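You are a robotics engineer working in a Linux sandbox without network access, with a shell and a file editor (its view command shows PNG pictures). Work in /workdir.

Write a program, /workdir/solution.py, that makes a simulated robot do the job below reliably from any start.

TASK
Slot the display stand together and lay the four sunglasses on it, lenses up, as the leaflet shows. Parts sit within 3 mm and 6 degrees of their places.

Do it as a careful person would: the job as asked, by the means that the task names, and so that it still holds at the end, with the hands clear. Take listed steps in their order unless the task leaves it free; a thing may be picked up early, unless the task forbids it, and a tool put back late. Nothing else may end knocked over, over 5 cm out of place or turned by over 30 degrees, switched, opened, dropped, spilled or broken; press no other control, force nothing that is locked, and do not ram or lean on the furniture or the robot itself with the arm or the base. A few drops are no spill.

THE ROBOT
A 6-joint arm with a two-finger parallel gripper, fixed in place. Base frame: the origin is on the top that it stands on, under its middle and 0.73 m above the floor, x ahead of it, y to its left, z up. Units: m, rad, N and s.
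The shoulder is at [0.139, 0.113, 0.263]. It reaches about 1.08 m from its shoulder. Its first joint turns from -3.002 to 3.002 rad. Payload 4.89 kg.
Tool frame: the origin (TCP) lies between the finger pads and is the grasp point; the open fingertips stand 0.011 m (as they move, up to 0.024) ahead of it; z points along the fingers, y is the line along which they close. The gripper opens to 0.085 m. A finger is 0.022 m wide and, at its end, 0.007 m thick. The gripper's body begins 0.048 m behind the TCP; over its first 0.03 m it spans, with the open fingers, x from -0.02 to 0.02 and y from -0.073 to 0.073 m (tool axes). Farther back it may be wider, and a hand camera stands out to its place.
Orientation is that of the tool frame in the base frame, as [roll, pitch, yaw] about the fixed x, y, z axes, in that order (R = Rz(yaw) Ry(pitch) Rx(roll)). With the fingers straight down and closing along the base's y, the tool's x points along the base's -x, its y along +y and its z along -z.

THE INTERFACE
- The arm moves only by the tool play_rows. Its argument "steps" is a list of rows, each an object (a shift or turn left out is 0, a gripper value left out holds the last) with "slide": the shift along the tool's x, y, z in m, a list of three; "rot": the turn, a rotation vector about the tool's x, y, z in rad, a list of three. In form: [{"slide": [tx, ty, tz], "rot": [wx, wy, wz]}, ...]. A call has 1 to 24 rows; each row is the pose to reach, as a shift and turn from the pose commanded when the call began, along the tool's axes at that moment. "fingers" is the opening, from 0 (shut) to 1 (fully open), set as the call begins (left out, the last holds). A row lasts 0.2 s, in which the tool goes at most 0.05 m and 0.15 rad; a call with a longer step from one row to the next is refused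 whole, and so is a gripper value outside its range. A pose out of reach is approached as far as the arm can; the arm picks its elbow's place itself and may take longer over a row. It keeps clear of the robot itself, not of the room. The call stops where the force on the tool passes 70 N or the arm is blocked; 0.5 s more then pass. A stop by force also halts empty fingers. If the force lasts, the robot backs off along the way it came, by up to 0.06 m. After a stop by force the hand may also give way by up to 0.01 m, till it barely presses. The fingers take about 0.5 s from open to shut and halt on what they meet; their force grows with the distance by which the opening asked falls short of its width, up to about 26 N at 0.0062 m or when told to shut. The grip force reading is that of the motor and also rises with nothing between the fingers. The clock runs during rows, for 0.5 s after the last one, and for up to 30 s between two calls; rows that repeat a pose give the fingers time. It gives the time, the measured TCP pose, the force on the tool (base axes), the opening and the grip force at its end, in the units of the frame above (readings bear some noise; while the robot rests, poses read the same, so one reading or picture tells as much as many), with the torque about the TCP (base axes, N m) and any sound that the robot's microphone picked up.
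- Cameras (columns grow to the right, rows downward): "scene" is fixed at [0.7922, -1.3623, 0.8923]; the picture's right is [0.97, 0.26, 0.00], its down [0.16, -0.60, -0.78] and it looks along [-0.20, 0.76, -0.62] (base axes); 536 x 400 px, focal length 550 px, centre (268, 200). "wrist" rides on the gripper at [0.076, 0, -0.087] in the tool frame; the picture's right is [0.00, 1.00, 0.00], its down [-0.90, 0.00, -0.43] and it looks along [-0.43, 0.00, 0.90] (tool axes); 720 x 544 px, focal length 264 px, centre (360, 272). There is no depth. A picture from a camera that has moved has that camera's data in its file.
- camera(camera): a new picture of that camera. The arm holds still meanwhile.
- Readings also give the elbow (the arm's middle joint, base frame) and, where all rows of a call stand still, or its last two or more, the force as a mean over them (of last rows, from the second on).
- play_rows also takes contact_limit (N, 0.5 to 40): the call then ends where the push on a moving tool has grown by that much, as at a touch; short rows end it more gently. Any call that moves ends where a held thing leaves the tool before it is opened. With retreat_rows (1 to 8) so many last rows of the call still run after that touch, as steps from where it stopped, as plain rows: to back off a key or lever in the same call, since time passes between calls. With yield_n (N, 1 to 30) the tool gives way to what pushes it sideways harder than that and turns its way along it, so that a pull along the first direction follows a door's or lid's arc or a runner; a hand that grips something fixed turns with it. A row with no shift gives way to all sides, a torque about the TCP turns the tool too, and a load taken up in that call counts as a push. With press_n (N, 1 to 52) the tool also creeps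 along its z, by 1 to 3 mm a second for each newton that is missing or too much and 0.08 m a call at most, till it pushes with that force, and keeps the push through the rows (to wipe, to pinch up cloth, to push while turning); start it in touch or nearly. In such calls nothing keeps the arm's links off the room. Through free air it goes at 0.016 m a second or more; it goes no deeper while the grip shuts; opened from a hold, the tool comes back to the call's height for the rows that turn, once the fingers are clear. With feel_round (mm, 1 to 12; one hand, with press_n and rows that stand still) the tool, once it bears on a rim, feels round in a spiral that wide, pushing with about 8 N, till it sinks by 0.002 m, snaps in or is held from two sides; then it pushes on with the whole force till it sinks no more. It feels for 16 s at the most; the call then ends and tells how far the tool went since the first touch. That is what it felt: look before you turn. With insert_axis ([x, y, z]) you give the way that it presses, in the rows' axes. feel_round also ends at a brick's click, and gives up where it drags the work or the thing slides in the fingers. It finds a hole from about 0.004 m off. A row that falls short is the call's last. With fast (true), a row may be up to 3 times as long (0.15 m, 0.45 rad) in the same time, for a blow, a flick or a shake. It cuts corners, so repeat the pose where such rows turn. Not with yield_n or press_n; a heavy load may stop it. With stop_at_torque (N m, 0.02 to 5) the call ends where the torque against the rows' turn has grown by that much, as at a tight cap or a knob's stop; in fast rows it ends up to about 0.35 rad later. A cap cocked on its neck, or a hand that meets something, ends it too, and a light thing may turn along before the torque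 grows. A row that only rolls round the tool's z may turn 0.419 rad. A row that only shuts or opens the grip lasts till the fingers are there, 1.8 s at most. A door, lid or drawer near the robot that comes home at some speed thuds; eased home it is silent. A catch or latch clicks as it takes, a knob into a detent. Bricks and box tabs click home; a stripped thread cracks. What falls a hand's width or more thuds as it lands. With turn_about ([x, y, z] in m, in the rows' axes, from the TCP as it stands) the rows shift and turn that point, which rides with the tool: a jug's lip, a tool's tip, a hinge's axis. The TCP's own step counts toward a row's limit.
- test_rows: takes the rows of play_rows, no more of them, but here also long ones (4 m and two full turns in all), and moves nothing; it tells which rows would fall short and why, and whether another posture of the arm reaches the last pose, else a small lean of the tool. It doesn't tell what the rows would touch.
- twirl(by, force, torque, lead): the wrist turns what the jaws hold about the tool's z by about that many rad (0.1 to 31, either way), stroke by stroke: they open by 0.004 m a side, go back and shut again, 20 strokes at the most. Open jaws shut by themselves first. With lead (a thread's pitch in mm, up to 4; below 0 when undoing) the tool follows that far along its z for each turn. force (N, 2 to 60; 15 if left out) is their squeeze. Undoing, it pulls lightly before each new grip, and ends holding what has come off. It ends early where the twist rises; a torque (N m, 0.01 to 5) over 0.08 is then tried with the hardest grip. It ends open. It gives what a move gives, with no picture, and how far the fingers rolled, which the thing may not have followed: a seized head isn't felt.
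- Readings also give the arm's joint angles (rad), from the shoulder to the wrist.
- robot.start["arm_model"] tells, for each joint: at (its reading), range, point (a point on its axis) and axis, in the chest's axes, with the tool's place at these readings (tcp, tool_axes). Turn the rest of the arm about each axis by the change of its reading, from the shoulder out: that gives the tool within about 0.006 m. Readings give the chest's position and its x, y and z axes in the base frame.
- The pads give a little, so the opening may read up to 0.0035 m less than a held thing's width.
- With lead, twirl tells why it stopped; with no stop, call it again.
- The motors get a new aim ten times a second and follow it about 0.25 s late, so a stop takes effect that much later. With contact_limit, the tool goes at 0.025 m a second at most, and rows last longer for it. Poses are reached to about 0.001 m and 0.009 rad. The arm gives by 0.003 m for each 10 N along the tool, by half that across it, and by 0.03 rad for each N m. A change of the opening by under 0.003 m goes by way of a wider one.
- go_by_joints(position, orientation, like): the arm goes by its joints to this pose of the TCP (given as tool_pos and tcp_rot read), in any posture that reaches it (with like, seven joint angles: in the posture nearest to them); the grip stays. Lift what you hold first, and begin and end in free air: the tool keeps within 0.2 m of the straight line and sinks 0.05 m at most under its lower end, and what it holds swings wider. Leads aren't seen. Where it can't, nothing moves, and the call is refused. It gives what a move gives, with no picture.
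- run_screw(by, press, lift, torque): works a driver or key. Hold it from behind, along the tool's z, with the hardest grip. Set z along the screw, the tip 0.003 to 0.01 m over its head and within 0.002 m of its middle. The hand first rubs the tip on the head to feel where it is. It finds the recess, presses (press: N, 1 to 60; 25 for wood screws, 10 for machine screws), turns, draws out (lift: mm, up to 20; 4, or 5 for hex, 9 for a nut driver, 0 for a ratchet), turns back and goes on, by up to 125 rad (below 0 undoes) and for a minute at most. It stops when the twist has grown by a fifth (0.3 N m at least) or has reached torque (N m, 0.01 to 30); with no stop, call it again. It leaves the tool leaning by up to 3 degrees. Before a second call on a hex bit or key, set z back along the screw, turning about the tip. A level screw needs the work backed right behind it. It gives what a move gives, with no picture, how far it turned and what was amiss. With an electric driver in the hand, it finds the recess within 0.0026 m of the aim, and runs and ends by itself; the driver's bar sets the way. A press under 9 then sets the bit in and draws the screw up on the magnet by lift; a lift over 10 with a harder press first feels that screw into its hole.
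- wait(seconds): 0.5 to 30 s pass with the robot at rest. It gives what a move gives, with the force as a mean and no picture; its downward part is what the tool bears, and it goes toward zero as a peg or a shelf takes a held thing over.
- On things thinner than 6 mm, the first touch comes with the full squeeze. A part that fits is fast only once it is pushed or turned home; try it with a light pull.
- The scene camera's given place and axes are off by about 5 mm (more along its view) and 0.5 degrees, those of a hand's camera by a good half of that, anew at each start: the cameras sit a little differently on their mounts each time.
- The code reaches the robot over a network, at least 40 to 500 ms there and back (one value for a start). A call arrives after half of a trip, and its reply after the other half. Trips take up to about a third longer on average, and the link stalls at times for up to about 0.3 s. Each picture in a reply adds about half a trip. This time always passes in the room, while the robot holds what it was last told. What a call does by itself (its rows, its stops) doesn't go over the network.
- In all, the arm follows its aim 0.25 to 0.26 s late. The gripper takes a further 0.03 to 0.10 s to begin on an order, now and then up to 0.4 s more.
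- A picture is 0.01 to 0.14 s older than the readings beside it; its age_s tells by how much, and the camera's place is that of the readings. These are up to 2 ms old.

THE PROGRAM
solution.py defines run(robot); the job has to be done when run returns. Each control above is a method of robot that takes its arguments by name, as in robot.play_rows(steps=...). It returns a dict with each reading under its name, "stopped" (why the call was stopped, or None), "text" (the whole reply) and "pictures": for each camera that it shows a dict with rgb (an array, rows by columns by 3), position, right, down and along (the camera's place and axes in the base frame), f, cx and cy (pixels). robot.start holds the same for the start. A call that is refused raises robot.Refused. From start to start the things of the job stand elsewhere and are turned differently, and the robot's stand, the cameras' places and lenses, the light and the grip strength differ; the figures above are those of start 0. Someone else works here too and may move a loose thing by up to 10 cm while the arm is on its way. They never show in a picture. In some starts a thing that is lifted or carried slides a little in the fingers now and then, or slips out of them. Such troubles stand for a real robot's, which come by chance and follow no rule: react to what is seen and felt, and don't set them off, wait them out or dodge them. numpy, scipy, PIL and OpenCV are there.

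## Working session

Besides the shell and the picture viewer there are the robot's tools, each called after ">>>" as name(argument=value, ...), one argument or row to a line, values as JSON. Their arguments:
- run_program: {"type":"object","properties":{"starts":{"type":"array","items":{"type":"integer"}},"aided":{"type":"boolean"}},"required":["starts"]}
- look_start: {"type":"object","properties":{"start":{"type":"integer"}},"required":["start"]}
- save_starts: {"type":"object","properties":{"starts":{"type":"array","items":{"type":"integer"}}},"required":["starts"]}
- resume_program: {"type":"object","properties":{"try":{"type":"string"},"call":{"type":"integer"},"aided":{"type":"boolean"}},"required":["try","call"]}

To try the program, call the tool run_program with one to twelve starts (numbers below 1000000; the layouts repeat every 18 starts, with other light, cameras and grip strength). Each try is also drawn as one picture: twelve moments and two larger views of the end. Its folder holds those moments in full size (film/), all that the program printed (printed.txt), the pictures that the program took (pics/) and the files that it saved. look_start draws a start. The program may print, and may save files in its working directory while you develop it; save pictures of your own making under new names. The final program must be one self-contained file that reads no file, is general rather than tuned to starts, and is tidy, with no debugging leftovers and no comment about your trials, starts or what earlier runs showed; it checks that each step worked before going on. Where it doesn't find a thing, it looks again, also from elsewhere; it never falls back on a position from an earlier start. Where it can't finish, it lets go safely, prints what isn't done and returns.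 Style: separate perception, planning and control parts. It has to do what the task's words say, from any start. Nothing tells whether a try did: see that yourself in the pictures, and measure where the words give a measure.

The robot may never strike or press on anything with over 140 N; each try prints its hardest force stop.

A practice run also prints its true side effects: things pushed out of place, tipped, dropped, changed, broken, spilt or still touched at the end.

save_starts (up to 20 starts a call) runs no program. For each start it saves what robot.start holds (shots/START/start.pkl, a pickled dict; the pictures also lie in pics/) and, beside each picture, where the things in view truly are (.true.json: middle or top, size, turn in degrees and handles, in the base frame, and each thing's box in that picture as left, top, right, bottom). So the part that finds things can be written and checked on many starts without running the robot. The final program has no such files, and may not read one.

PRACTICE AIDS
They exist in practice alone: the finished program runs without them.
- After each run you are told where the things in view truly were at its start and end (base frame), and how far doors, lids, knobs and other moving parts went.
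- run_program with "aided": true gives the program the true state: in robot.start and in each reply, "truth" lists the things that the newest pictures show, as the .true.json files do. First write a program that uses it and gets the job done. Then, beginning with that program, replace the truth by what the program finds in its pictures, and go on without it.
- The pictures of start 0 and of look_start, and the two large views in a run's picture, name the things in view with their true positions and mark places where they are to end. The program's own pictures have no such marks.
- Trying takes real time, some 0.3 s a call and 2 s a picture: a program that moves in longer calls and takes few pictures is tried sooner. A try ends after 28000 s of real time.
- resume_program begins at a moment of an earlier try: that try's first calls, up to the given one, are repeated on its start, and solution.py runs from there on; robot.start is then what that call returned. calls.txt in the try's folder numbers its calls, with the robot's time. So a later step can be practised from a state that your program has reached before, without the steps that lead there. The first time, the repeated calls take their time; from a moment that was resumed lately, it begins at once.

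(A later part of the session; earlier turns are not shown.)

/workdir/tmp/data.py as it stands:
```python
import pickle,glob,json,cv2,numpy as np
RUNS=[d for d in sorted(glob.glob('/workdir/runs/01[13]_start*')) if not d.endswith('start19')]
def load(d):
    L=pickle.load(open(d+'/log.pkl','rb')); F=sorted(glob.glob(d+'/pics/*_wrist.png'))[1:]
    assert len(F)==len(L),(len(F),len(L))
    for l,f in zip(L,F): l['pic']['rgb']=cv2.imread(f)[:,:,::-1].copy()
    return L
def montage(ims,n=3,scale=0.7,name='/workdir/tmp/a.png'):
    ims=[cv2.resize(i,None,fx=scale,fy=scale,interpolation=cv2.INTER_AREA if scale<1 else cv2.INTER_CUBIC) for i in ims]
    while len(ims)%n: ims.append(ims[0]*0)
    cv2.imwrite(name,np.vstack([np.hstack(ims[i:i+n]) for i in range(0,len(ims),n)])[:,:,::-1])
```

```bash
cd /workdir; cat tmp/src/e_control.py
```

```text
# ======================================================================================================================
# Control
# ======================================================================================================================

FULL_OPENING = 85.0
GIVE = 0.3
PECK_FORCE = {CHEEK: 1.4, RAIL: 2.5, SIGN: 2.0}


class Arm:
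    """Moves the tool through absolute poses. Rows count from the pose last commanded, which is kept in aim."""

    def __init__(self, robot):
        self.robot, self.camera = robot, Camera()
        self.load = None
        self._read(robot.start)
        self.aim = self.pose

    def _read(self, reply):
        self.pose = frame(*1000 * np.array(reply['tool_pos']), *reply['tcp_rot'])
        self.opening = 1000 * reply['gripper_width']
        self.force = np.array(reply['force'])

    def holds(self, grasp):
        return abs(self.opening - grasp.width) < min(grasp.width / 2, 4)

    def _rows(self, poses):
        steps = [twist_of(inv(self.aim) @ pose) for pose in poses]
        return [{'slide': list(step[:3] / 1000), 'rot': list(step[3:])} for step in steps]

    def reaches(self, poses):
        """Tells whether the arm can go through the poses, coming to the first from the height that it is at."""
        over = at_height(poses[0], max(self.aim[2, 3], poses[0][2, 3]))
        rows = self._rows(straight(self.aim, over, 300, 300, 300) + poses)
        return 'fall short' not in self.robot.test_rows(steps=rows)['text']

    def _play(self, poses, **options):
        try:
            reply = self.robot.play_rows(steps=self._rows(poses), **options)
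        except self.robot.Refused as refusal:
            raise Setback(f'a move was refused: {refusal}') from refusal
        self._read(reply)
        stopped, fell_short = reply['stopped'] or '', 'out of reach' in reply['text']
        if fell_short or 'now the measured one' in reply['text']:
            self.aim = self.pose
        elif stopped:
            way = [pose for a, b in zip([self.aim, *poses], poses) for pose in straight(a, b, 0.3, 0.3, 0.3)]
            self.aim = min(way, key=lambda pose: distance(pose, self.pose))
        else:
            self.aim = poses[-1]
        if np.linalg.norm(self.force) < 2.5 and (stopped or len(poses) > 1 and poses[-1] is poses[-2]):
            trust = np.repeat((0.6 if 'yield_n' in options else 0.3, 0.2), 3)
            self.aim = self.aim @ motion(trust * twist_of(inv(self.aim) @ self.pose))
        if self.load and not self.holds(self.load.grasp):
            kind, self.load = self.load.kind, None
            raise Setback(f'the {kind.name} slipped out of the fingers')
        if 'left the tool' in stopped and not self.load:
            return self._play(straight(self.aim, poses[-1], 25), **options)
        if fell_short or 'passed its limit' in stopped or stopped and 'contact_limit' not in options:
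            raise Setback('the arm was held up')
        return bool(stopped)

    def follow(self, poses, **options):
        """Plays the poses as rows; tells whether something stopped the tool."""
        return any(self._play(poses[start:start + 24], **options) for start in range(0, len(poses), 24))

    def move(self, goal, top=45.0, first=8.0, settle=False, opening=None, **options):
        way = [clear_of_wall(pose) for pose in straight(self.aim, goal, top, first, min(top, 1.5 if settle else 8.0))]
        poses = [pose for a, b in zip([self.aim, *way], way) for pose in straight(a, b, 48, 48, 48)]
        if opening is not None:
            options['fingers'] = opening / FULL_OPENING
        return self.follow(poses + poses[-1:] if settle else poses, **options)

    def creep(self, poses, limit=None):
        """Small moves, in the yielding mode, which follows them best. The limit is the push that ends them."""
        poses = straight(self.aim, poses[0], 20, 20, 20)[:-1] + poses
        return self.follow(poses + poses[-1:], yield_n=30, **({'contact_limit': limit} if limit else {}))

    def press(self, poses, force):
        """Plays the poses while pushing along the fingers."""
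        self.follow(poses, press_n=force)
        self.aim = at_height(self.aim, self.pose[2, 3] - GIVE * max(self.force[2], 0))

    def set_fingers(self, opening):
        self.follow([self.aim] * 2, fingers=opening / FULL_OPENING)

    def look(self):
        return View(self.robot.camera(camera='wrist')['pictures']['wrist'], self.opening, self.camera)


class Load:
    """A part in the fingers, with its pose in the tool's frame."""

    def __init__(self, kind, grasp, hold):
        self.kind, self.grasp, self.hold = kind, grasp, hold

    def tool_for(self, pose):
        return pose @ inv(self.hold)


class Worker:
    """Does the steps of the job with an arm, and keeps the bench up to date."""

    def __init__(self, robot):
        self.arm, self.bench = Arm(robot), Bench()

    # Getting about and looking

    def outline(self, opening=None):
        """Points on the hand and on what it holds, in the tool's frame."""
        arm = self.arm
        points = [hand_points(round(width)) for width in {arm.opening, opening or arm.opening}]
        return np.vstack(points + ([carry(arm.load.hold, arm.load.kind.points)] if arm.load else []))

    def travel(self, goal, opening=None):
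        """Up, across and down to a pose. A load is lowered by feel."""
        arm = self.arm
        height = safe_height(self.bench, arm.aim, goal, self.outline(opening), 25 if arm.load else 15)
        top = 35 if arm.load else 45
        if height > arm.aim[2, 3] + 1:
            arm.move(at_height(arm.aim, height), top)
        over = at_height(goal, max(height, goal[2, 3]))
        arm.move(over, top, settle=over[2, 3] == goal[2, 3], opening=opening)
        if over[2, 3] > goal[2, 3] and arm.move(goal, top, settle=True, **({'contact_limit': 5} if arm.load else {})):
            raise Setback('something is in the way')

    def look_from(self, tool, opening=None):
        """Takes a picture from a pose, or from as near it as the arm can reach and keep clear."""
        for _ in range(2):
            tool = within_reach(tool)
            tool = at_height(tool, max(tool[2, 3], safe_height(self.bench, tool, tool, self.outline(opening))))
        self.travel(tool, opening)
        return self.arm.look()

    def view_from(self, tool):
        self.arm.move(tool, settle=True)
        return self.arm.look()

    def survey(self, aside):
        """Finds the base, calibrates the camera on it, and finds the loose parts."""
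        arm, bench = self.arm, self.bench
        radius = np.linalg.norm(arm.aim[:2, 3])
        arm.move(looking_down(*arm.aim[:2, 3] * max(1, 560 / radius), 350), opening=20)
        overview = self.view_from(looking_down(400, -400 + aside, 380))
        bench.spot_base(overview)
        x, y = bench.base.pose[:2, 3]
        close = [self.view_from(looking_down(x + ahead, y, z, yaw))
                 for ahead, z, yaw in ((35, 200, -2.9), (0, 180, -1.57), (-35, 200, 0))]
        wide = [overview] + [self.view_from(looking_down(x - 10, y + left, 300)) for left in (-240, 250)]
        bench.calibrate(close, wide)
        for kind in KINDS:
            bench.spot_loose(kind, wide)
        bench.infer_holders()
        bench.spot_leaflet([self.view_from(looking_down(290, -440, 400))] + wide)

    def look_around(self, ahead):
        """Finds the stand and the loose parts anew."""
        arm, bench = self.arm, self.bench
        x, y = bench.base.pose[:2, 3]
        places = [y, y - 240, y + 250] + ([] if bench.layby is None else [bench.layby[1, 3]])
        views = [self.look_from(looking_down(max(x, 380) + ahead, place, 330)) for place in places]
        bench.find_stand(views)
        bench.confirm_loose(views)
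        for kind in KINDS:
            held = arm.load is not None and arm.load.kind is kind
            while bench.missing(kind) > held and bench.spot_missing(kind, views):
                pass

    def find_layby(self):
        """Looks for bare table at the front edge, beyond the kit."""
        if self.bench.layby is None:
            self.bench.spot_layby(self.look_from(looking_down(580, self.bench.points()[:, 1].max() + 170, 280)))

    # Taking a part

    def find_part(self, seat):
        """Chooses a loose part for a seat, one that is astray before any other, and measures it from close by."""
        bench, kind = self.bench, seat.kind
        items = [item for item in bench.loose if item.kind is kind]
        if not items:
            raise Setback(f'no {kind.name} was found')
        item = min(items, key=lambda item: (not item.astray, distance(item.pose, bench.target(seat))))
        if not item.astray:
            item.pose = best_way_round(bench, item)
        for _ in range(3):
            expected = item.middle
            if item.astray:
                there = bench.examine(item, [self.look_from(tool, 20) for tool in viewpoints_round(item)])
            else:
                there = bench.locate(item, [self.look_from(viewpoint(bench, item), kind.width + 11)])
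            if not there:
                break
            if np.linalg.norm(item.middle - expected) < 8:
                return item
        raise Setback(f'the {kind.name} is not where it was')

    def layovers(self, seat):
        self.find_layby()
        return Layovers(self.bench, seat.kind, final_grasps(self.bench, seat))

    def first_in_reach(self, item, ways):
        """The first grasp that the arm can reach, if there is one. The part's pose is turned to suit it."""
        for pose, grasp in itertools.islice(ways, 150):
            tool = nearer_the_robot(pose @ grasp.tool, 6)
            if self.arm.reaches([along_fingers(tool, -45), tool]):
                item.pose = pose
                return grasp
        return None

    def choose_grasp(self, item, seat):
        """A final grasp if possible, or else the one that leads to it soonest."""
        grasp = self.first_in_reach(item, ways_to_take(self.bench, item, final_grasps(self.bench, seat)))
        if grasp:
            return grasp
        layovers = self.layovers(seat)
        return self.first_in_reach(item, ways_to_take(self.bench, item, layovers.grasps, layovers.to_do))

    def take(self, item, grasp):
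        """Grips a part and lifts it out of its place. One that anybody could have moved gets a last look first."""
        arm, bench, kind = self.arm, self.bench, item.kind
        tool = item.pose @ grasp.tool
        shift = way_out(bench, item) if item.astray else np.eye(4)
        self.travel(along_fingers(tool, -45), grasp.opening)
        if not (kind.in_holder or item.astray or bench.still_there(item, arm.look())):
            raise Setback(f'the {kind.name} has been moved')
        if arm.move(tool, 5, settle=True, contact_limit=4):
            if distance(arm.pose, tool) > 2:
                arm.move(along_fingers(tool, -45), 10, 2)
                item.astray = True
                raise Setback(f'the fingers met something on the way to the {kind.name}')
            arm.creep([along_fingers(arm.aim, -1.5)])
        hold = motion(twist_of(inv(arm.pose) @ tool) * (1, 0, 1, 0, 1, 0)) @ inv(grasp.tool)
        arm.set_fingers(0)
        if not arm.holds(grasp):
            arm.set_fingers(grasp.opening)
            arm.move(along_fingers(tool, -45), 10, 2)
            raise Setback(f'the fingers missed the {kind.name}')
        bench.remove(item)
        arm.load = Load(kind, grasp, hold)
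        if shift[:2, 3].any():
            arm.move(raised(shift @ arm.aim, 1.5), 6, 2)
        arm.move(raised(arm.aim, 30), 10, 2)

    def push_clear(self, item, seat):
        """Pushes a part that the fingers cannot get round to where they can."""
        arm = self.arm
        start, shift = push_for(self.bench, item, self.layovers(seat))
        self.travel(raised(start, 30), 0)
        if arm.move(start, 4, settle=True, contact_limit=3):
            arm.creep([raised(arm.aim, 1.5)])
        begin, course = arm.aim, shift[:2, 3] / np.linalg.norm(shift[:2, 3])
        arm.move(frame(*PUSH_GAP * course) @ shift @ begin, 4, 2, contact_limit=4)
        item.pose = frame(*(arm.aim - begin)[:2, 3] - PUSH_GAP * course) @ item.pose
        arm.move(raised(frame(*-2 * course) @ arm.aim, 40), 10, 2)

    def lay_over(self, seat):
        """Lays the held part down at the lay-by, so that it can be taken in a better way."""
        arm, bench, load = self.arm, self.bench, self.arm.load
        for pose in itertools.islice(self.layovers(seat).places_for(load), 40):
            tool = load.tool_for(pose)
            if arm.reaches([tool, along_fingers(tool, -45)]):
                break
        else:
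            raise Setback(f'there is no way to lay the {load.kind.name} down')
        self.travel(raised(tool, 25))
        if not arm.move(raised(tool, -8), 1.2, 1.2, contact_limit=1.5):
            raise Setback(f'the {load.kind.name} does not meet the table')
        self.let_go()
        bench.loose.append(Item(load.kind, pose, astray=True))

    def fetch(self, seat):
        """Gets a part into the fingers in such a way that it can go into its seat."""
        for _ in range(8):
            if not self.arm.load:
                item = self.bench.fitted.get(seat) or self.find_part(seat)
                grasp = self.choose_grasp(item, seat)
                if grasp:
                    self.take(item, grasp)
                else:
                    self.push_clear(item, seat)
            elif self.arm.load.grasp.final:
                return
            else:
                self.lay_over(seat)
        raise Setback(f'no good hold on the {seat.kind.name} was found')

    # Putting it in

    def line_up(self, seat, aside):
        """Brings the held part over its seat, shifted aside, and measures both; gives the picture."""
        arm, bench, load = self.arm, self.bench, self.arm.load
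        self.travel(load.tool_for(above_seat(seat.kind, bench.target(seat) @ aside, 15)))
        view = arm.look()
        load.hold = bench.measure_held(load.kind, load.hold, view)
        held = load.kind.shape.bodies_at(view.tool @ load.hold)
        bench.follow_stand([view], held)
        if seat.kind not in GLASSES:
            bench.follow_supports(seat, [view], held)
        arm.creep([load.tool_for(above_seat(seat.kind, bench.target(seat) @ aside, 12))])
        return view

    def touch_off(self, seat):
        """Lines the held part up, feeling on the way how far it has slid down in the fingers, which shows badly."""
        arm, bench, load = self.arm, self.bench, self.arm.load
        aside, height = flat_spot(seat)
        view = self.line_up(seat, aside)
        spot = bench.target(seat) @ aside
        if not self.lower(spot, height - 8, 1.2):
            raise Setback(f'the {load.kind.name} does not meet the stand where it should')
        slide = self.foot_offset(spot)[2] - height
        load.hold = inv(arm.pose) @ raised(arm.pose @ load.hold, -slide)
        if abs(slide) > 1:
            load.hold = bench.measure_held(load.kind, load.hold, view, height_known=True)
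        arm.creep([raised(arm.aim, 4), load.tool_for(above_seat(seat.kind, bench.target(seat), 5))])

    def foot(self):
        """Where the point of the held part is that goes in first."""
        return carry(self.arm.pose @ self.arm.load.hold, foot_of(self.arm.load.kind))

    def foot_offset(self, target):
        return carry(inv(target), self.foot()) - foot_of(self.arm.load.kind)

    def tool_with_foot_at(self, point, facing):
        tool = facing.copy()
        tool[:3, 3] = point + self.arm.pose[:3, 3] - self.foot()
        return tool

    def lower(self, target, until, limit, offset=(0, 0), lift=0.0, facing=None):
        """Moves the held part to an offset from its target, then down to a height; tells whether it met something."""
        arm = self.arm
        facing = arm.aim if facing is None else facing
        home = carry(target, foot_of(arm.load.kind) + (*offset, 0))
        height = self.foot()[2] - home[2] + lift
        arm.creep([self.tool_with_foot_at(home + (0, 0, height), facing)])
        rows = [self.tool_with_foot_at(home + (0, 0, h), facing) for h in np.arange(until, height, 0.8)[::-1]]
        return bool(rows) and arm.creep(rows, limit)

    def sink(self, target, until, enough, axes=(1, 1), wobble=0.0):
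        """Lowers the held part towards a height over its target; unless it gets low enough, tries beside that.

        A part that enters two slots is also turned a little from try to try, by about the wobble.
        """
        kind, facing, lowest, misses = self.arm.load.kind, self.arm.aim, np.inf, []
        while len(misses) < 25:
            count = len(misses)
            turned = frame(yaw=wobble * np.log1p(count) * np.sin(4.3 * count)) @ facing
            limit = PECK_FORCE.get(kind, 1.2) + 0.04 * count
            stopped = self.lower(target, until, limit, next_probe(misses, axes), 1.5 * (count > 0), turned)
            *offset, height = self.foot_offset(target)
            if not stopped or height < enough:
                return
            misses = [np.array(offset)] + misses * int(height > lowest - 3)
            lowest = min(lowest, height)
        raise Setback(f'the {kind.name} does not go in')

    def twist_in(self, target):
        """Sets a post on its hole and twists it to and fro, which lets its bevelled foot slide in."""
        arm, facing, misses = self.arm, self.arm.aim, []
        while len(misses) < 12:
            if not self.lower(target, 8, 1.5, next_probe(misses, (1, 1), 1.1), 1.5 * bool(misses), facing):
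                return
            touch = self.foot()[2]
            for _ in range(3):
                before = self.foot()[2]
                arm.press([arm.aim @ frame(yaw=0.05 * side) for side in (1, 1, -1, -1, 1, 1, -1, -1, 0, 0)], 4)
                if self.foot()[2] < touch - 2.5 or self.foot_offset(target)[2] < 9:
                    return
                if self.foot()[2] > max(before, touch - 0.4) - 0.15:
                    break
            misses.append(self.foot_offset(target)[:2])
        raise Setback('the post does not go in')

    def feel_groove_end(self, target):
        """Slides the cheek's back corner to the end of its groove; gives the target as felt.

        A stop well short of where the end was seen may be friction, and is tried once more.
        """
        arm = self.arm
        for _ in range(2):
            ways = np.arange(0.6, max(self.foot_offset(target)[0], 0) + 5, 0.6)
            if not arm.creep([frame(*-way * target[:3, 0]) @ arm.aim for way in ways], 2.2):
                raise Setback('the cheek has not found its groove')
            along, across, _ = self.foot_offset(target)
            if along < 1.2:
                break
        return target @ frame(along + 0.6, across)

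    def press_home(self, target):
        """Levels the held part and presses it down."""
        arm, load = self.arm, self.arm.load
        level = load.tool_for(raised(target, 1.5))
        for way in straight(arm.aim, level, 2, 2, 2), []:
            arm.creep(way + [raised((way or [arm.aim])[-1], -h) for h in np.arange(0.8, 5, 0.8)], 5)
            height = (inv(target) @ arm.pose @ load.hold)[2, 3]
            if height < 1:
                break
        if height > 3.5:
            raise Setback(f'the {load.kind.name} does not go all the way in')

    def slot_in(self, seat):
        self.touch_off(seat)
        target = self.bench.target(seat)
        if seat.kind is CHEEK:
            self.sink(target @ frame(4), 10, 11.5, (0, 1))
            target = self.feel_groove_end(target)
            self.lower(target, 1.5, 5)
        elif seat.kind is POST:
            self.twist_in(target)
            target = target @ frame(*self.foot_offset(target)[:2])
            self.lower(target, 2, 5)
        else:
            self.sink(target, 2.5, 4, wobble=0.006)
            target = self.bench.upright_target(seat)
        self.press_home(target)

    def let_go(self, back=45):
        """Opens the fingers and draws them back; gives the part as it was left."""
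        arm, load = self.arm, self.arm.load
        item = Item(load.kind, arm.pose @ load.hold)
        arm.load = None
        arm.set_fingers(load.grasp.release)
        arm.move(along_fingers(arm.aim, -back), 25, 2)
        return item

    def push_board_home(self, seat):
        """Pushes a board along the tabs by its end. As it drops over them, the fingers pass above it."""
        arm, opening = self.arm, 24
        start = self.bench.target(seat) @ frame(89, 0, 5.5 + finger_reach(opening)) @ DOWN
        arm.move(raised(start @ frame(-BOARD_OVERHANG - 5), 20), opening=opening)
        arm.move(start @ frame(-BOARD_OVERHANG - 5), 10, settle=True)
        arm.creep([start @ frame(way) for way in np.r_[-BOARD_OVERHANG - 3:-4:2, -4:7:0.8]], 2)
        arm.move(raised(arm.aim @ frame(-3), 45), 25, 2)

    def put(self, seat):
        """Puts the held part into its seat and lets go."""
        if seat.kind is BOARD:
            self.line_up(seat, frame(BOARD_OVERHANG))
            self.sink(self.bench.target(seat) @ frame(BOARD_OVERHANG, 0, 6), -4, 5, (0, 1))
            self.bench.fitted[seat] = self.let_go(25)
            self.push_board_home(seat)
        elif seat.kind in GLASSES:
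            self.line_up(seat, frame())
            self.sink(self.bench.target(seat), -4, 5, (0, 1))
            self.bench.fitted[seat] = self.let_go()
        else:
            self.slot_in(seat)
            self.bench.fitted[seat] = self.let_go()

    # Checking and mending

    def check(self, seat):
        """Tells whether a part sits in its seat, looking a second time before it says no."""
        bench, views = self.bench, []
        for tool in inspection_poses(bench, seat):
            views.append(self.look_from(tool))
            bench.follow_stand(views, but=bench.fitted[seat])
            if bench.measure_placed(seat, views):
                return True
        if not bench.fitted[seat].seen:
            del bench.fitted[seat]
        return False

    def rub_board_home(self, seat):
        """Moves a board that lies on its tabs about under the fingertips until it drops over them."""
        arm, bench, opening = self.arm, self.bench, 10
        board, target = bench.fitted[seat].pose, bench.target(seat)
        tips = frame(z=3 + finger_reach(opening)) @ DOWN
        self.travel(raised(level_with(board, board) @ tips, 12), opening)
        arm.creep([raised(arm.aim, -h) for h in np.arange(0.8, 20, 0.8)], 3)
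        middle = at_height(target @ tips, arm.aim[2, 3] - 0.5)
        spiral = [middle @ frame(0.2 * turn * np.cos(turn), 0.15 * turn * np.sin(turn)) for turn in np.arange(0, 13, 0.6)]
        arm.creep(straight(arm.aim, middle, 1, 1, 1) + spiral)
        arm.move(raised(arm.aim, 40), 25, 2)

    def work_on(self, seat):
        """Does what is still needed for a seat: brings its part, or mends how that sits."""
        item = self.bench.fitted.get(seat)
        if item and seat.kind is BOARD:
            self.rub_board_home(seat)
            return
        self.fetch(seat)
        self.put(seat)

    def fit(self, seat):
        """Gets a part into its seat; tells whether that worked."""
        setbacks = 0
        for attempt in range(9):
            try:
                if setbacks:
                    self.arm.move(within_reach(raised(self.arm.aim, 40)), 10, 2)
                    self.look_around(40 * (attempt % 3 - 1))
                if not ((setbacks or not attempt) and seat in self.bench.fitted):
                    self.work_on(seat)
                setbacks = 0
                if self.check(seat):
                    return True
                print(f'{seat.name}: does not sit right yet')
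                setbacks = seat not in self.bench.fitted
            except Setback as setback:
                print(f'{seat.name}: {setback}')
                setbacks = 1
        return False

    def withdraw(self):
        """Lays down what is still held, and lifts the hand clear."""
        if self.arm.load:
            self.lay_over(next(seat for seat in SEATS if seat.kind is self.arm.load.kind))
        self.travel(looking_down(500, -400, 350))
```

```bash
cd /workdir; cat tmp/src/f_job.py tmp/src/z_dev.py; cat tmp/build.py tmp/ed.py tmp/held.py
```

```text
# ======================================================================================================================
# The job
# ======================================================================================================================

def assemble(worker):
    """Works through the leaflet; gives the seats that are not done."""
    for aside in (0, 80, -80):
        try:
            worker.survey(aside)
            break
        except Setback as setback:
            print(f'survey: {setback}')
    else:
        return SEATS
    for number, seat in enumerate(SEATS):
        if not worker.fit(seat):
            return SEATS[number:]
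    return [seat for seat in SEATS if seat.kind in (SIGN, *GLASSES) and not worker.fit(seat)]


def run(robot):
    worker = Worker(robot)
    undone = assemble(worker)
    try:
        worker.withdraw()
    except Setback as setback:
        print(f'withdrawing: {setback}')
    print('Not done: ' + ', '.join(seat.name for seat in undone) if undone else 'The stand is complete.')


# ---------------- dev ----------------
import pickle, time, traceback
np.set_printoptions(precision=1, suppress=True, linewidth=170)
LOG = []; STATE = {'calls': 0}
def p6(T): t = twist_of(T); return np.r_[t[:3], t[3:] * 1000]
class Spy:
    def __init__(s, robot): s.r = robot; s.start = robot.start; s.Refused = robot.Refused
    def __getattr__(s, name):
        def call(**kw):
            o = getattr(s.r, name)(**kw); STATE['calls'] += 1; STATE['reply'] = o
            if name == 'camera':
                p = o['pictures'][kw['camera']]
                w = STATE.get('worker')
                LOG.append(dict(call=STATE['calls'], pic={k: v for k, v in p.items() if k != 'rgb'}, truth=o.get('truth'), state=snapshot(w)))
            else:
                STATE['clock'] = o.get('clock')
                extra = [l for l in o['text'].split('\n') if l.split(':')[0] not in ('clock','tool_pos','tcp_rot','force','ft_torque','gripper_width','grasp_force','joint angles','elbow','chest position','chest axes',"joints allow a turn about the tool's z of",'mean force') and 'as much as was asked; the commanded pose now lies' not in l]
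                if extra and name == 'play_rows': print('    !', STATE['calls'], extra)
                if name == 'test_rows' and 'fall short' in o['text']:
                    w = STATE['worker']; last = w.arm.aim @ motion(np.r_[1000 * np.array(kw['steps'][-1]['slide']), kw['steps'][-1]['rot']])
                    print('    test', STATE['calls'], len(kw['steps']), last[:3, 3], 100 * last[:3, 2], 100 * last[:3, 0], round(wrist_angle(last), 2), o['text'][:400].replace('\n', '|'))
            return o
        return call
def snapshot(w):
    if w is None: return None
    b, a = w.bench, w.arm
    return dict(correction=a.camera.correction, cast=a.camera.cast, opening=a.opening, aim=a.aim, pose=a.pose, base=b.base and b.base.pose,
                fitted={s.name: i.pose for s, i in b.fitted.items()}, loose=[(i.kind.name, i.pose) for i in b.loose], astray=[i.astray for i in b.loose], holders=[(list(HOLDERS).index(i.kind), i.pose) for i in b.holders], layby=b.layby, leaflet=b.leaflet and b.leaflet.pose,
                load=a.load and (a.load.kind.name, a.load.hold, vars(a.load.grasp)))
def restore(w, s):
    K = {x.kind.name: x.kind for x in SEATS}; S = {x.name: x for x in SEATS}; b, a = w.bench, w.arm
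    a.camera.correction, a.camera.cast, a.aim = s['correction'], s['cast'], s['aim']
    b.base = None if s['base'] is None else Item(BASE, s['base']); b.fitted = {S[n]: Item(S[n].kind, p) for n, p in s['fitted'].items()}
    b.loose = [Item(K[n], p) for n, p in s['loose']]
    for i, flag in zip(b.loose, s.get('astray', [])): i.astray = flag
    b.holders = [Item(list(HOLDERS)[k], p) for k, p in s['holders']]; b.layby = s.get('layby'); b.leaflet = None if s.get('leaflet') is None else Item(LEAFLET, s['leaflet'])
    if s['load']:
        g = Grasp(np.eye(4), K[s['load'][0]].width, 0, 0); vars(g).update(s['load'][2]); a.load = Load(K[s['load'][0]], g, s['load'][1])
def wrap(owner, name, after=None, before=None):
    f = getattr(owner, name) if owner else globals()[name]
    def g(*a, **k):
        pre = before(*a, **k) if before else None
        STATE['depth'] = STATE.get('depth', 0) + (owner is None)
        try: r = f(*a, **k)
        finally: STATE['depth'] -= (owner is None)
        if after: after(r, pre, *a, **k)
        return r
    setattr(owner, name, g) if owner else globals().__setitem__(name, g)
def fs(f): return f'{f.support:.2f},{f.outline:.2f}*{f.tint:.2f}/{f.visible}'
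def after_refine(r, pre, shape, guess, *a, **k):
    if STATE['depth'] == 0: print('    refine', fs(r), p6(inv(guess) @ r.pose))
def after_search(r, pre, shape, guess, *a, **k):
    if STATE['depth'] == 0: print('    search', ' '.join(fs(f) for f in r[:5]), p6(inv(guess) @ r[0].pose) if r else '')
def after_length(r, pre, shape, guess, *a, **k): print('    length', fs(r), p6(inv(guess) @ r.pose))
wrap(None, 'refine_lengthwise', after_length)
def after_grasp(r, pre, w, item, seat):
    if r: print('    grasp', r.final, r.width, r.tool[:3, 3].round(), (100 * r.tool[:3, 2]).round(), 'cost', round(r.cost, 2), 'room', round(hand_gap(w.bench.points(item), item.pose @ r.tool, r.opening), 1), 'at', item.middle, 'tilt', round(tilt_of(item.pose @ r.tool), 2))
    else: print('    no grasp', item.middle)
def after_examine(r, pre, b, item, views): print('  examine', STATE['calls'], r, item.middle, item.pose[:3, 0] * 100, item.pose[:3, 2] * 100)
def before_examine(*a): STATE['depth'] = STATE.get('depth', 0) + 1
def after_examine2(r, pre, *a): STATE['depth'] -= 1; after_examine(r, pre, *a)
wrap(Bench, 'examine', after_examine2, before_examine)
def after_any(r, pre, *a): print('    anyway', [fs(f) for f in r[:3]], r[0].pose[:3, 3])
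wrap(None, 'search_any_way_up', after_any)
def after_layby(r, pre, b, v): print('    layby', p6(b.layby))
wrap(Bench, 'spot_layby', after_layby)
def after_lay(r, pre, w, seat): print('  laid', STATE['calls'], p6(inv(w.bench.layby) @ w.bench.loose[-1].pose), 'tool', p6(inv(w.bench.layby) @ w.arm.pose)[:3], 100 * w.arm.pose[:3, 2])
wrap(Worker, 'lay_over', after_lay)
def after_drag(r, pre, b, item, lo): print('  shove', STATE['calls'], r[0][:3, 3], r[1][:2, 3], 'room', round(hand_gap(b.points(item), r[0], 0), 1))
wrap(None, 'push_for', after_drag)
def after_leaflet(r, pre, b, v): print('  leaflet', b.leaflet and p6(b.leaflet.pose))
wrap(Bench, 'spot_leaflet', after_leaflet)
def after_out(r, pre, *a): print('    way out', r[:2, 3])
wrap(None, 'way_out', after_out)
wrap(Worker, 'choose_grasp', after_grasp)
wrap(None, 'refine', after_refine); wrap(None, 'search', after_search)
def before_fit(w, seat):
    print(f"== {seat.name} call {STATE['calls']} clock {STATE.get('clock')} cpu {time.process_time():.0f}")
    STATE.setdefault('marks', {}).setdefault(seat.name, (STATE['calls'], snapshot(w)))
wrap(Worker, 'fit', before=before_fit)
def after_line(r, pre, w, seat, aside): STATE['target'] = w.bench.target(seat) @ (np.eye(4) if seat.kind.in_holder else aside)
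wrap(Worker, 'line_up', after_line)
def after_touch(r, pre, w, seat): print('    hold', p6(w.arm.load.hold @ w.arm.load.grasp.tool))
wrap(Worker, 'touch_off', after_touch)
def after_creep(r, pre, arm, poses, limit=None):
    if 'target' not in STATE: return
    if limit and not arm.load: print('    push', STATE['calls'], int(r), p6(inv(STATE['target']) @ arm.pose @ DOWN), arm.force)
    if limit and arm.load:
        foot = frame(*foot_of(arm.load.kind))
        print('    peck', STATE['calls'], int(r), p6(inv(STATE['target'] @ foot) @ arm.pose @ arm.load.hold @ foot), arm.force)
wrap(Arm, 'creep', after_creep)
def after_press(r, pre, arm, poses, force):
    if arm.load and 'target' in STATE: foot = frame(*foot_of(arm.load.kind)); print('    twist', STATE['calls'], p6(inv(STATE['target'] @ foot) @ arm.pose @ arm.load.hold @ foot), arm.force)
wrap(Arm, 'press', after_press)
def after_fingers(r, pre, arm, opening): print('    fingers', round(opening, 1), round(arm.opening, 1), arm.force)
wrap(Arm, 'set_fingers', after_fingers)
def after_check(r, pre, w, seat): print('  placed', seat.name, r, p6(inv(w.bench.base.pose @ seat.place) @ w.bench.fitted[seat].pose) if seat in w.bench.fitted else None)
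wrap(Worker, 'check', after_check)
def after_init(r, pre, w, robot): STATE['worker'] = w
wrap(Worker, '__init__', after_init)
real_run = run
import builtins
OUT = []
def print(*a): OUT.append(' '.join(str(x) for x in a) + ('' if str(a[0])[0] in ' =' else f' @{STATE["calls"]}'))
def run(robot):
    try: globals().get('experiment', real_run)(Spy(robot))
    except Setback as e: print('SETBACK', e)
    except Exception: print(traceback.format_exc()[-900:])
    pickle.dump(dict(log=LOG, marks=STATE.get('marks')), open('log.pkl', 'wb'))
    print('end calls', STATE['calls'], 'clock', STATE.get('clock'), 'cpu', round(time.process_time()))
    open('trace.txt', 'w').write('\n'.join(OUT) + '\n'); builtins.print('\n'.join([l for l in OUT[:-1] if l[0] not in ' =' or l.startswith('  placed') and 'False' in l][-8:] + OUT[-1:]))
"""build.py [dev | experiment-file [run-folder seat-name]]"""
import glob,sys,pickle,base64
def source(dev=False):
    return ''.join(open(f).read() for f in sorted(glob.glob('/workdir/tmp/src/[a-y]_*.py'))+(['/workdir/tmp/src/z_dev.py'] if dev else []))
if __name__=='__main__':
    a=sys.argv[1:]; s=source(bool(a))
    if len(a)>2:
        D=pickle.load(open(glob.glob('/workdir/runs/'+a[1]+'*/log.pkl')[0],'rb'))
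        call,state=[(l['call'],l['state']) for l in D['log'] if l['call']==int(a[2])][0] if a[2].isdigit() else D['marks'][a[2]]
        if 'holders' not in state:
            import env; b=env.scene_of(env.logof(a[1])[[l['call'] for l in D['log'] if l['call']>20][0]])[1]; b.infer_holders()
            state['holders']=[(list(env.HOLDERS).index(i.kind),i.pose) for i in b.holders]
        s+=f"\nimport base64\nSAVED=pickle.loads(base64.b64decode({base64.b64encode(pickle.dumps(state))!r}))\nSTATE['calls']={call}\n"; print('resume at call',call)
    if a and a[0]!='dev': s+='\n'+open(a[0]).read()
    open('/workdir/solution.py','w').write(s)
def sub(f,a,b,n=1):
    f='/workdir/tmp/src/'+[x for x in __import__('os').listdir('/workdir/tmp/src') if x.startswith(f)][0]
    s=open(f).read(); assert a in s,(f,a); open(f,'w').write(s.replace(a,b,n))
def between(f,a,b,new):
    f='/workdir/tmp/src/'+[x for x in __import__('os').listdir('/workdir/tmp/src') if x.startswith(f)][0]
    s=open(f).read(); i=s.index(a); j=s.index(b,i) if b else len(s); open(f,'w').write(s[:i]+new+s[j:])
from env import *
import sys
for run in [a for a in sys.argv[1:] if a[0]!='-']:
    L=logof(run)
    for c,l in L.items():
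        s=l['state']
        if not s or not s['load'] or not l['truth']: continue
        k=KINDS[s['load'][0]]; P=s['pose']@s['load'][1]; mid=carry(P,(k.points.min(0)+k.points.max(0))/2)
        t=min(l['truth'],key=lambda t:np.linalg.norm(1000*np.array(t['centre'])-mid))
        d=inv(s['pose'])[:3,:3]@(1000*np.array(t['centre'])-mid)
        if 1.6<np.linalg.norm(d)<40 or '-v' in sys.argv: print(run,c,k.name,d.round(1),t['tilt'],t['foot_top_z'])
```

```bash
cd /workdir; grep -v "^    \(refine\|search\|length\)" runs/046_start70/trace.txt | sed -n '/== purple/,$p' | head -150
```

```text
== purple sunglasses call 539 clock 1360.0 cpu 194
    grasp True 35 [33.  2. 35.] [  0. -18. -98.] cost 0.0 room 14.0 at [ 484.5 -303.     9.8] tilt 0.18
    fingers 0 34.6 [ 0.6 -0.9  0.3]
    peck 556 1 [0.3 0.4 0.4 0.9 0.1 2.5] [ 0.2 -0.4  0.6]
    fingers 39 39.5 [ 0.  -0.7  0.8]
  placed purple sunglasses True [  0.2  -0.1  -0.  -21.9   1.9  -7.9]
== yellow sunglasses call 560 clock 1409.3 cpu 199
    grasp True 35 [33.  3. 33.] [  0. -30. -96.] cost 2.73 room 26.7 at [ 350.7 -223.1    9.7] tilt 0.3
    fingers 0 34.4 [ 0.3 -1.  -0.2]
    peck 577 1 [-0.4 -0.5 -0.4 -0.3 -3.5 -2.8] [ 0.3 -0.5  0.9]
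    fingers 39 38.9 [-0.6  0.7  1.1]
  placed yellow sunglasses False None
yellow sunglasses: does not sit right yet @585
    anyway ['0.93,0.93*0.72/366', '0.92,0.92*0.72/366', '0.90,0.90*0.68/365'] [ 346.  -447.2  104.3]
  examine 599 True [ 342.5 -447.8  113.7] [  8.4 -99.4  -6.3] [-34.7  -8.8  93.4]
    no grasp [ 342.5 -447.8  113.7]
  shove 599 [ 373.1 -440.   143.2] [-19.4  -4.9] room 1.0
  examine 612 True [ 338.8 -447.6  112.7] [-8.8 99.6 -2.2] [-23.5   0.1  97.2]
  examine 619 True [ 339.4 -446.   114.8] [-7.1 99.6 -4.9] [-24.5   3.1  96.9]
    no grasp [ 339.4 -446.   114.8]
  shove 619 [ 369.1 -449.7  143.9] [-19.8   2.5] room 1.6
  examine 631 False [ 319.5 -443.5  114.8] [-7.1 99.6 -4.9] [-24.5   3.1  96.9]
yellow sunglasses: the yellow sunglasses is not where it was @631
    anyway ['0.65,0.62*0.76/354', '0.66,0.63*0.75/354', '0.67,0.63*0.74/354'] [ 342.  -446.6  104. ]
  examine 646 True [ 336.4 -446.4  112.7] [ 13.2 -98.7  -9.5] [-32.  -13.3  93.8]
    no grasp [ 336.4 -446.4  112.7]
  shove 646 [ 367.2 -436.8  146.2] [-18.5  -7.7] room 3.9
  examine 659 False [ 318.  -454.   112.7] [ 13.2 -98.7  -9.5] [-32.  -13.3  93.8]
yellow sunglasses: the yellow sunglasses is not where it was @659
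    anyway ['0.68,0.64*0.61/387', '0.68,0.65*0.59/386', '0.67,0.63*0.56/387'] [ 341.  -447.   103.3]
  examine 674 True [ 336.5 -446.7  110.9] [ 13.6 -98.9  -5.5] [-34.7 -10.   93.2]
    no grasp [ 336.5 -446.7  110.9]
yellow sunglasses: the yellow sunglasses cannot be gripped where it lies @674
    anyway ['0.72,0.68*0.69/354', '0.68,0.65*0.69/354', '0.72,0.68*0.65/357'] [ 339.9 -447.2  103.3]
  examine 689 True [ 336.2 -446.   112.9] [ 13.2 -98.7  -8.6] [-30.9 -12.4  94.3]
    no grasp [ 336.2 -446.   112.9]
  shove 689 [ 367.2 -436.8  146.1] [-18.6  -7.4] room 3.8
  examine 702 False [ 317.6 -453.4  112.9] [ 13.2 -98.7  -8.6] [-30.9 -12.4  94.3]
yellow sunglasses: the yellow sunglasses is not where it was @702
    anyway ['0.84,0.84*0.60/354', '0.84,0.84*0.59/354', '0.84,0.84*0.57/354'] [ 340.6 -444.9  103.8]
  examine 717 True [ 335.1 -446.7  111. ] [ 16.9 -98.3  -7.3] [-31.1 -12.3  94.2]
    no grasp [ 335.1 -446.7  111. ]
yellow sunglasses: the yellow sunglasses cannot be gripped where it lies @717
    anyway ['0.64,0.60*0.64/387', '0.62,0.58*0.67/388', '0.68,0.65*0.58/384'] [ 336.5 -447.5  102. ]
  examine 732 True [ 334.7 -446.6  111. ] [ 15.5 -98.5  -8.1] [-16.4 -10.7  98.1]
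    no grasp [ 334.7 -446.6  111. ]
yellow sunglasses: the yellow sunglasses cannot be gripped where it lies @732
    anyway ['0.72,0.68*0.70/358', '0.69,0.64*0.70/354', '0.70,0.66*0.67/354'] [ 339.8 -447.1  103.5]
  examine 746 True [ 336.5 -446.2  112.6] [ 13.5 -98.8  -7.9] [-33.1 -12.1  93.6]
    no grasp [ 336.5 -446.2  112.6]
  shove 746 [ 367.5 -438.1  146.1] [-18.8  -6.8] room 3.9
  examine 759 False [ 317.7 -453.   112.6] [ 13.5 -98.8  -7.9] [-33.1 -12.1  93.6]
yellow sunglasses: the yellow sunglasses is not where it was @759
    anyway ['0.60,0.58*0.79/333', '0.59,0.58*0.78/354', '0.59,0.55*0.81/335'] [ 342.8 -444.1  102.1]
  examine 774 True [ 340.3 -444.7  115.8] [-11.7  99.3   1.9] [-40.   -6.5  91.4]
    no grasp [ 340.3 -444.7  115.8]
yellow sunglasses: the yellow sunglasses cannot be gripped where it lies @774
Not done: yellow sunglasses @775
end calls 775 clock 2033.3 cpu 364 @775
```

```bash
cd /workdir; ls runs/046_start70 runs/046_start70/film; cat runs/046_start70/printed.txt; cat tmp/env.py tmp/raw.py tmp/ov.py
```

```text
runs/046_start70:
calls.txt
film
film.png
log.pkl
pics
printed.txt
solution.py
trace.txt

runs/046_start70/film:
00_0s.png
01_79s.png
02_118s.png
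03_202s.png
04_325s.png
05_458s.png
06_702s.png
07_962s.png
08_1189s.png
09_1465s.png
10_1726s.png
11_2033s.png
yellow sunglasses: the yellow sunglasses is not where it was @659
yellow sunglasses: the yellow sunglasses cannot be gripped where it lies @674
yellow sunglasses: the yellow sunglasses is not where it was @702
yellow sunglasses: the yellow sunglasses cannot be gripped where it lies @717
yellow sunglasses: the yellow sunglasses cannot be gripped where it lies @732
yellow sunglasses: the yellow sunglasses is not where it was @759
yellow sunglasses: the yellow sunglasses cannot be gripped where it lies @774
Not done: yellow sunglasses @775
end calls 775 clock 2033.3 cpu 364 @775
import sys,time,pickle,glob,json,cv2,numpy as np; sys.path.insert(0,'/workdir/tmp')
import build
from data import montage
open('/workdir/tmp/_all.py','w').write(build.source())
from _all import *
np.set_printoptions(precision=2,suppress=True,linewidth=170)
KINDLIST=KINDS; KINDS={x.kind.name:x.kind for x in SEATS}; SEAT={x.name:x for x in SEATS}
def p6(T): t=twist_of(T); return np.r_[t[:3],t[3:]*1000]
def fs(f): return f'{f.support:.2f},{f.outline:.2f}*{f.tint:.2f}/{f.visible}'
def rundir(n): return glob.glob(f'/workdir/runs/{n}*')[0]
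def logof(n):
    d=rundir(n); L=pickle.load(open(d+'/log.pkl','rb'))['log']; F=sorted(f for f in glob.glob(d+'/pics/*.png') if not f.split('/')[-1].startswith('000_'))[-len(L):]
    for l,f in zip(L,F): l['file']=f
    return {l['call']:l for l in L}
def scene_of(l):
    s=l['state']; cam=Camera(); cam.correction,cam.cast=s['correction'],s['cast']; b=Bench()
    b.base=None if s['base'] is None else Item(BASE,s['base']); b.fitted={SEAT[n]:Item(SEAT[n].kind,p) for n,p in s['fitted'].items()}; b.loose=[Item(KINDS[n],p) for n,p in s['loose']]
    for i,f in zip(b.loose,s.get('astray',[])): i.astray=f
    b.holders=[Item(list(HOLDERS)[k],p) for k,p in s.get('holders',[])]; b.layby=s.get('layby'); b.leaflet=None if s.get('leaflet') is None else Item(LEAFLET,s['leaflet'])
    v=View(dict(l['pic'],rgb=cv2.imread(l['file'])[:,:,::-1].copy()),s['opening'],cam)
    return v,b,(s['load'] and (KINDS[s['load'][0]],s['load'][1]))
def draw(view,items,scale=2):
    im=cv2.resize(view.image.astype(np.uint8),None,fx=scale,fy=scale,interpolation=cv2.INTER_CUBIC)
    bodies=[b for i in items for b in i.bodies]
    for i in items:
        P=carry(i.pose,i.kind.shape.edges[:,0]); ok=view.visible(P,bodies)
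        for q in view.project(P[ok]): cv2.circle(im,tuple(int(v) for v in (q+0.5)*scale*8-4),6,(255,0,255),-1,cv2.LINE_AA,3)
    return im
def overlay(l,scale=2):
    v,b,h=scene_of(l); return draw(v,(b.items() if b.base else [])+([Item(h[0],v.tool@h[1])] if h else []),scale)
"""raw.py RUN call[:x0,y0,w] ... -> raw pictures (or crops) in a.png"""
from env import *
tiles=[]
for a in sys.argv[1:]:
    if '_' in a: L=logof(a); continue
    c,*k=a.split(':'); im=cv2.imread(L[int(c)]['file'])[:,:,::-1]
    if k: x,y,w=map(int,k[0].split(',')); im=im[y:y+w*3//4,x:x+w]
    tiles.append(cv2.resize(im,(560,420),interpolation=cv2.INTER_CUBIC))
montage(tiles,min(len(tiles),3 if len(tiles)>4 else 2),1.0 if len(tiles)<5 else 0.85)
from env import *
L=logof(sys.argv[1]); calls=[int(a) for a in sys.argv[2:]]
if not calls: print(list(L)); sys.exit()
n=len(calls); montage([overlay(L[abs(c)]) if c>0 else cv2.resize(scene_of(L[-c])[0].image.astype(np.uint8),None,fx=2,fy=2) for c in calls],min(n,2 if n<5 else 3),1.0 if n==1 else 0.5 if n<5 else 0.36)
```

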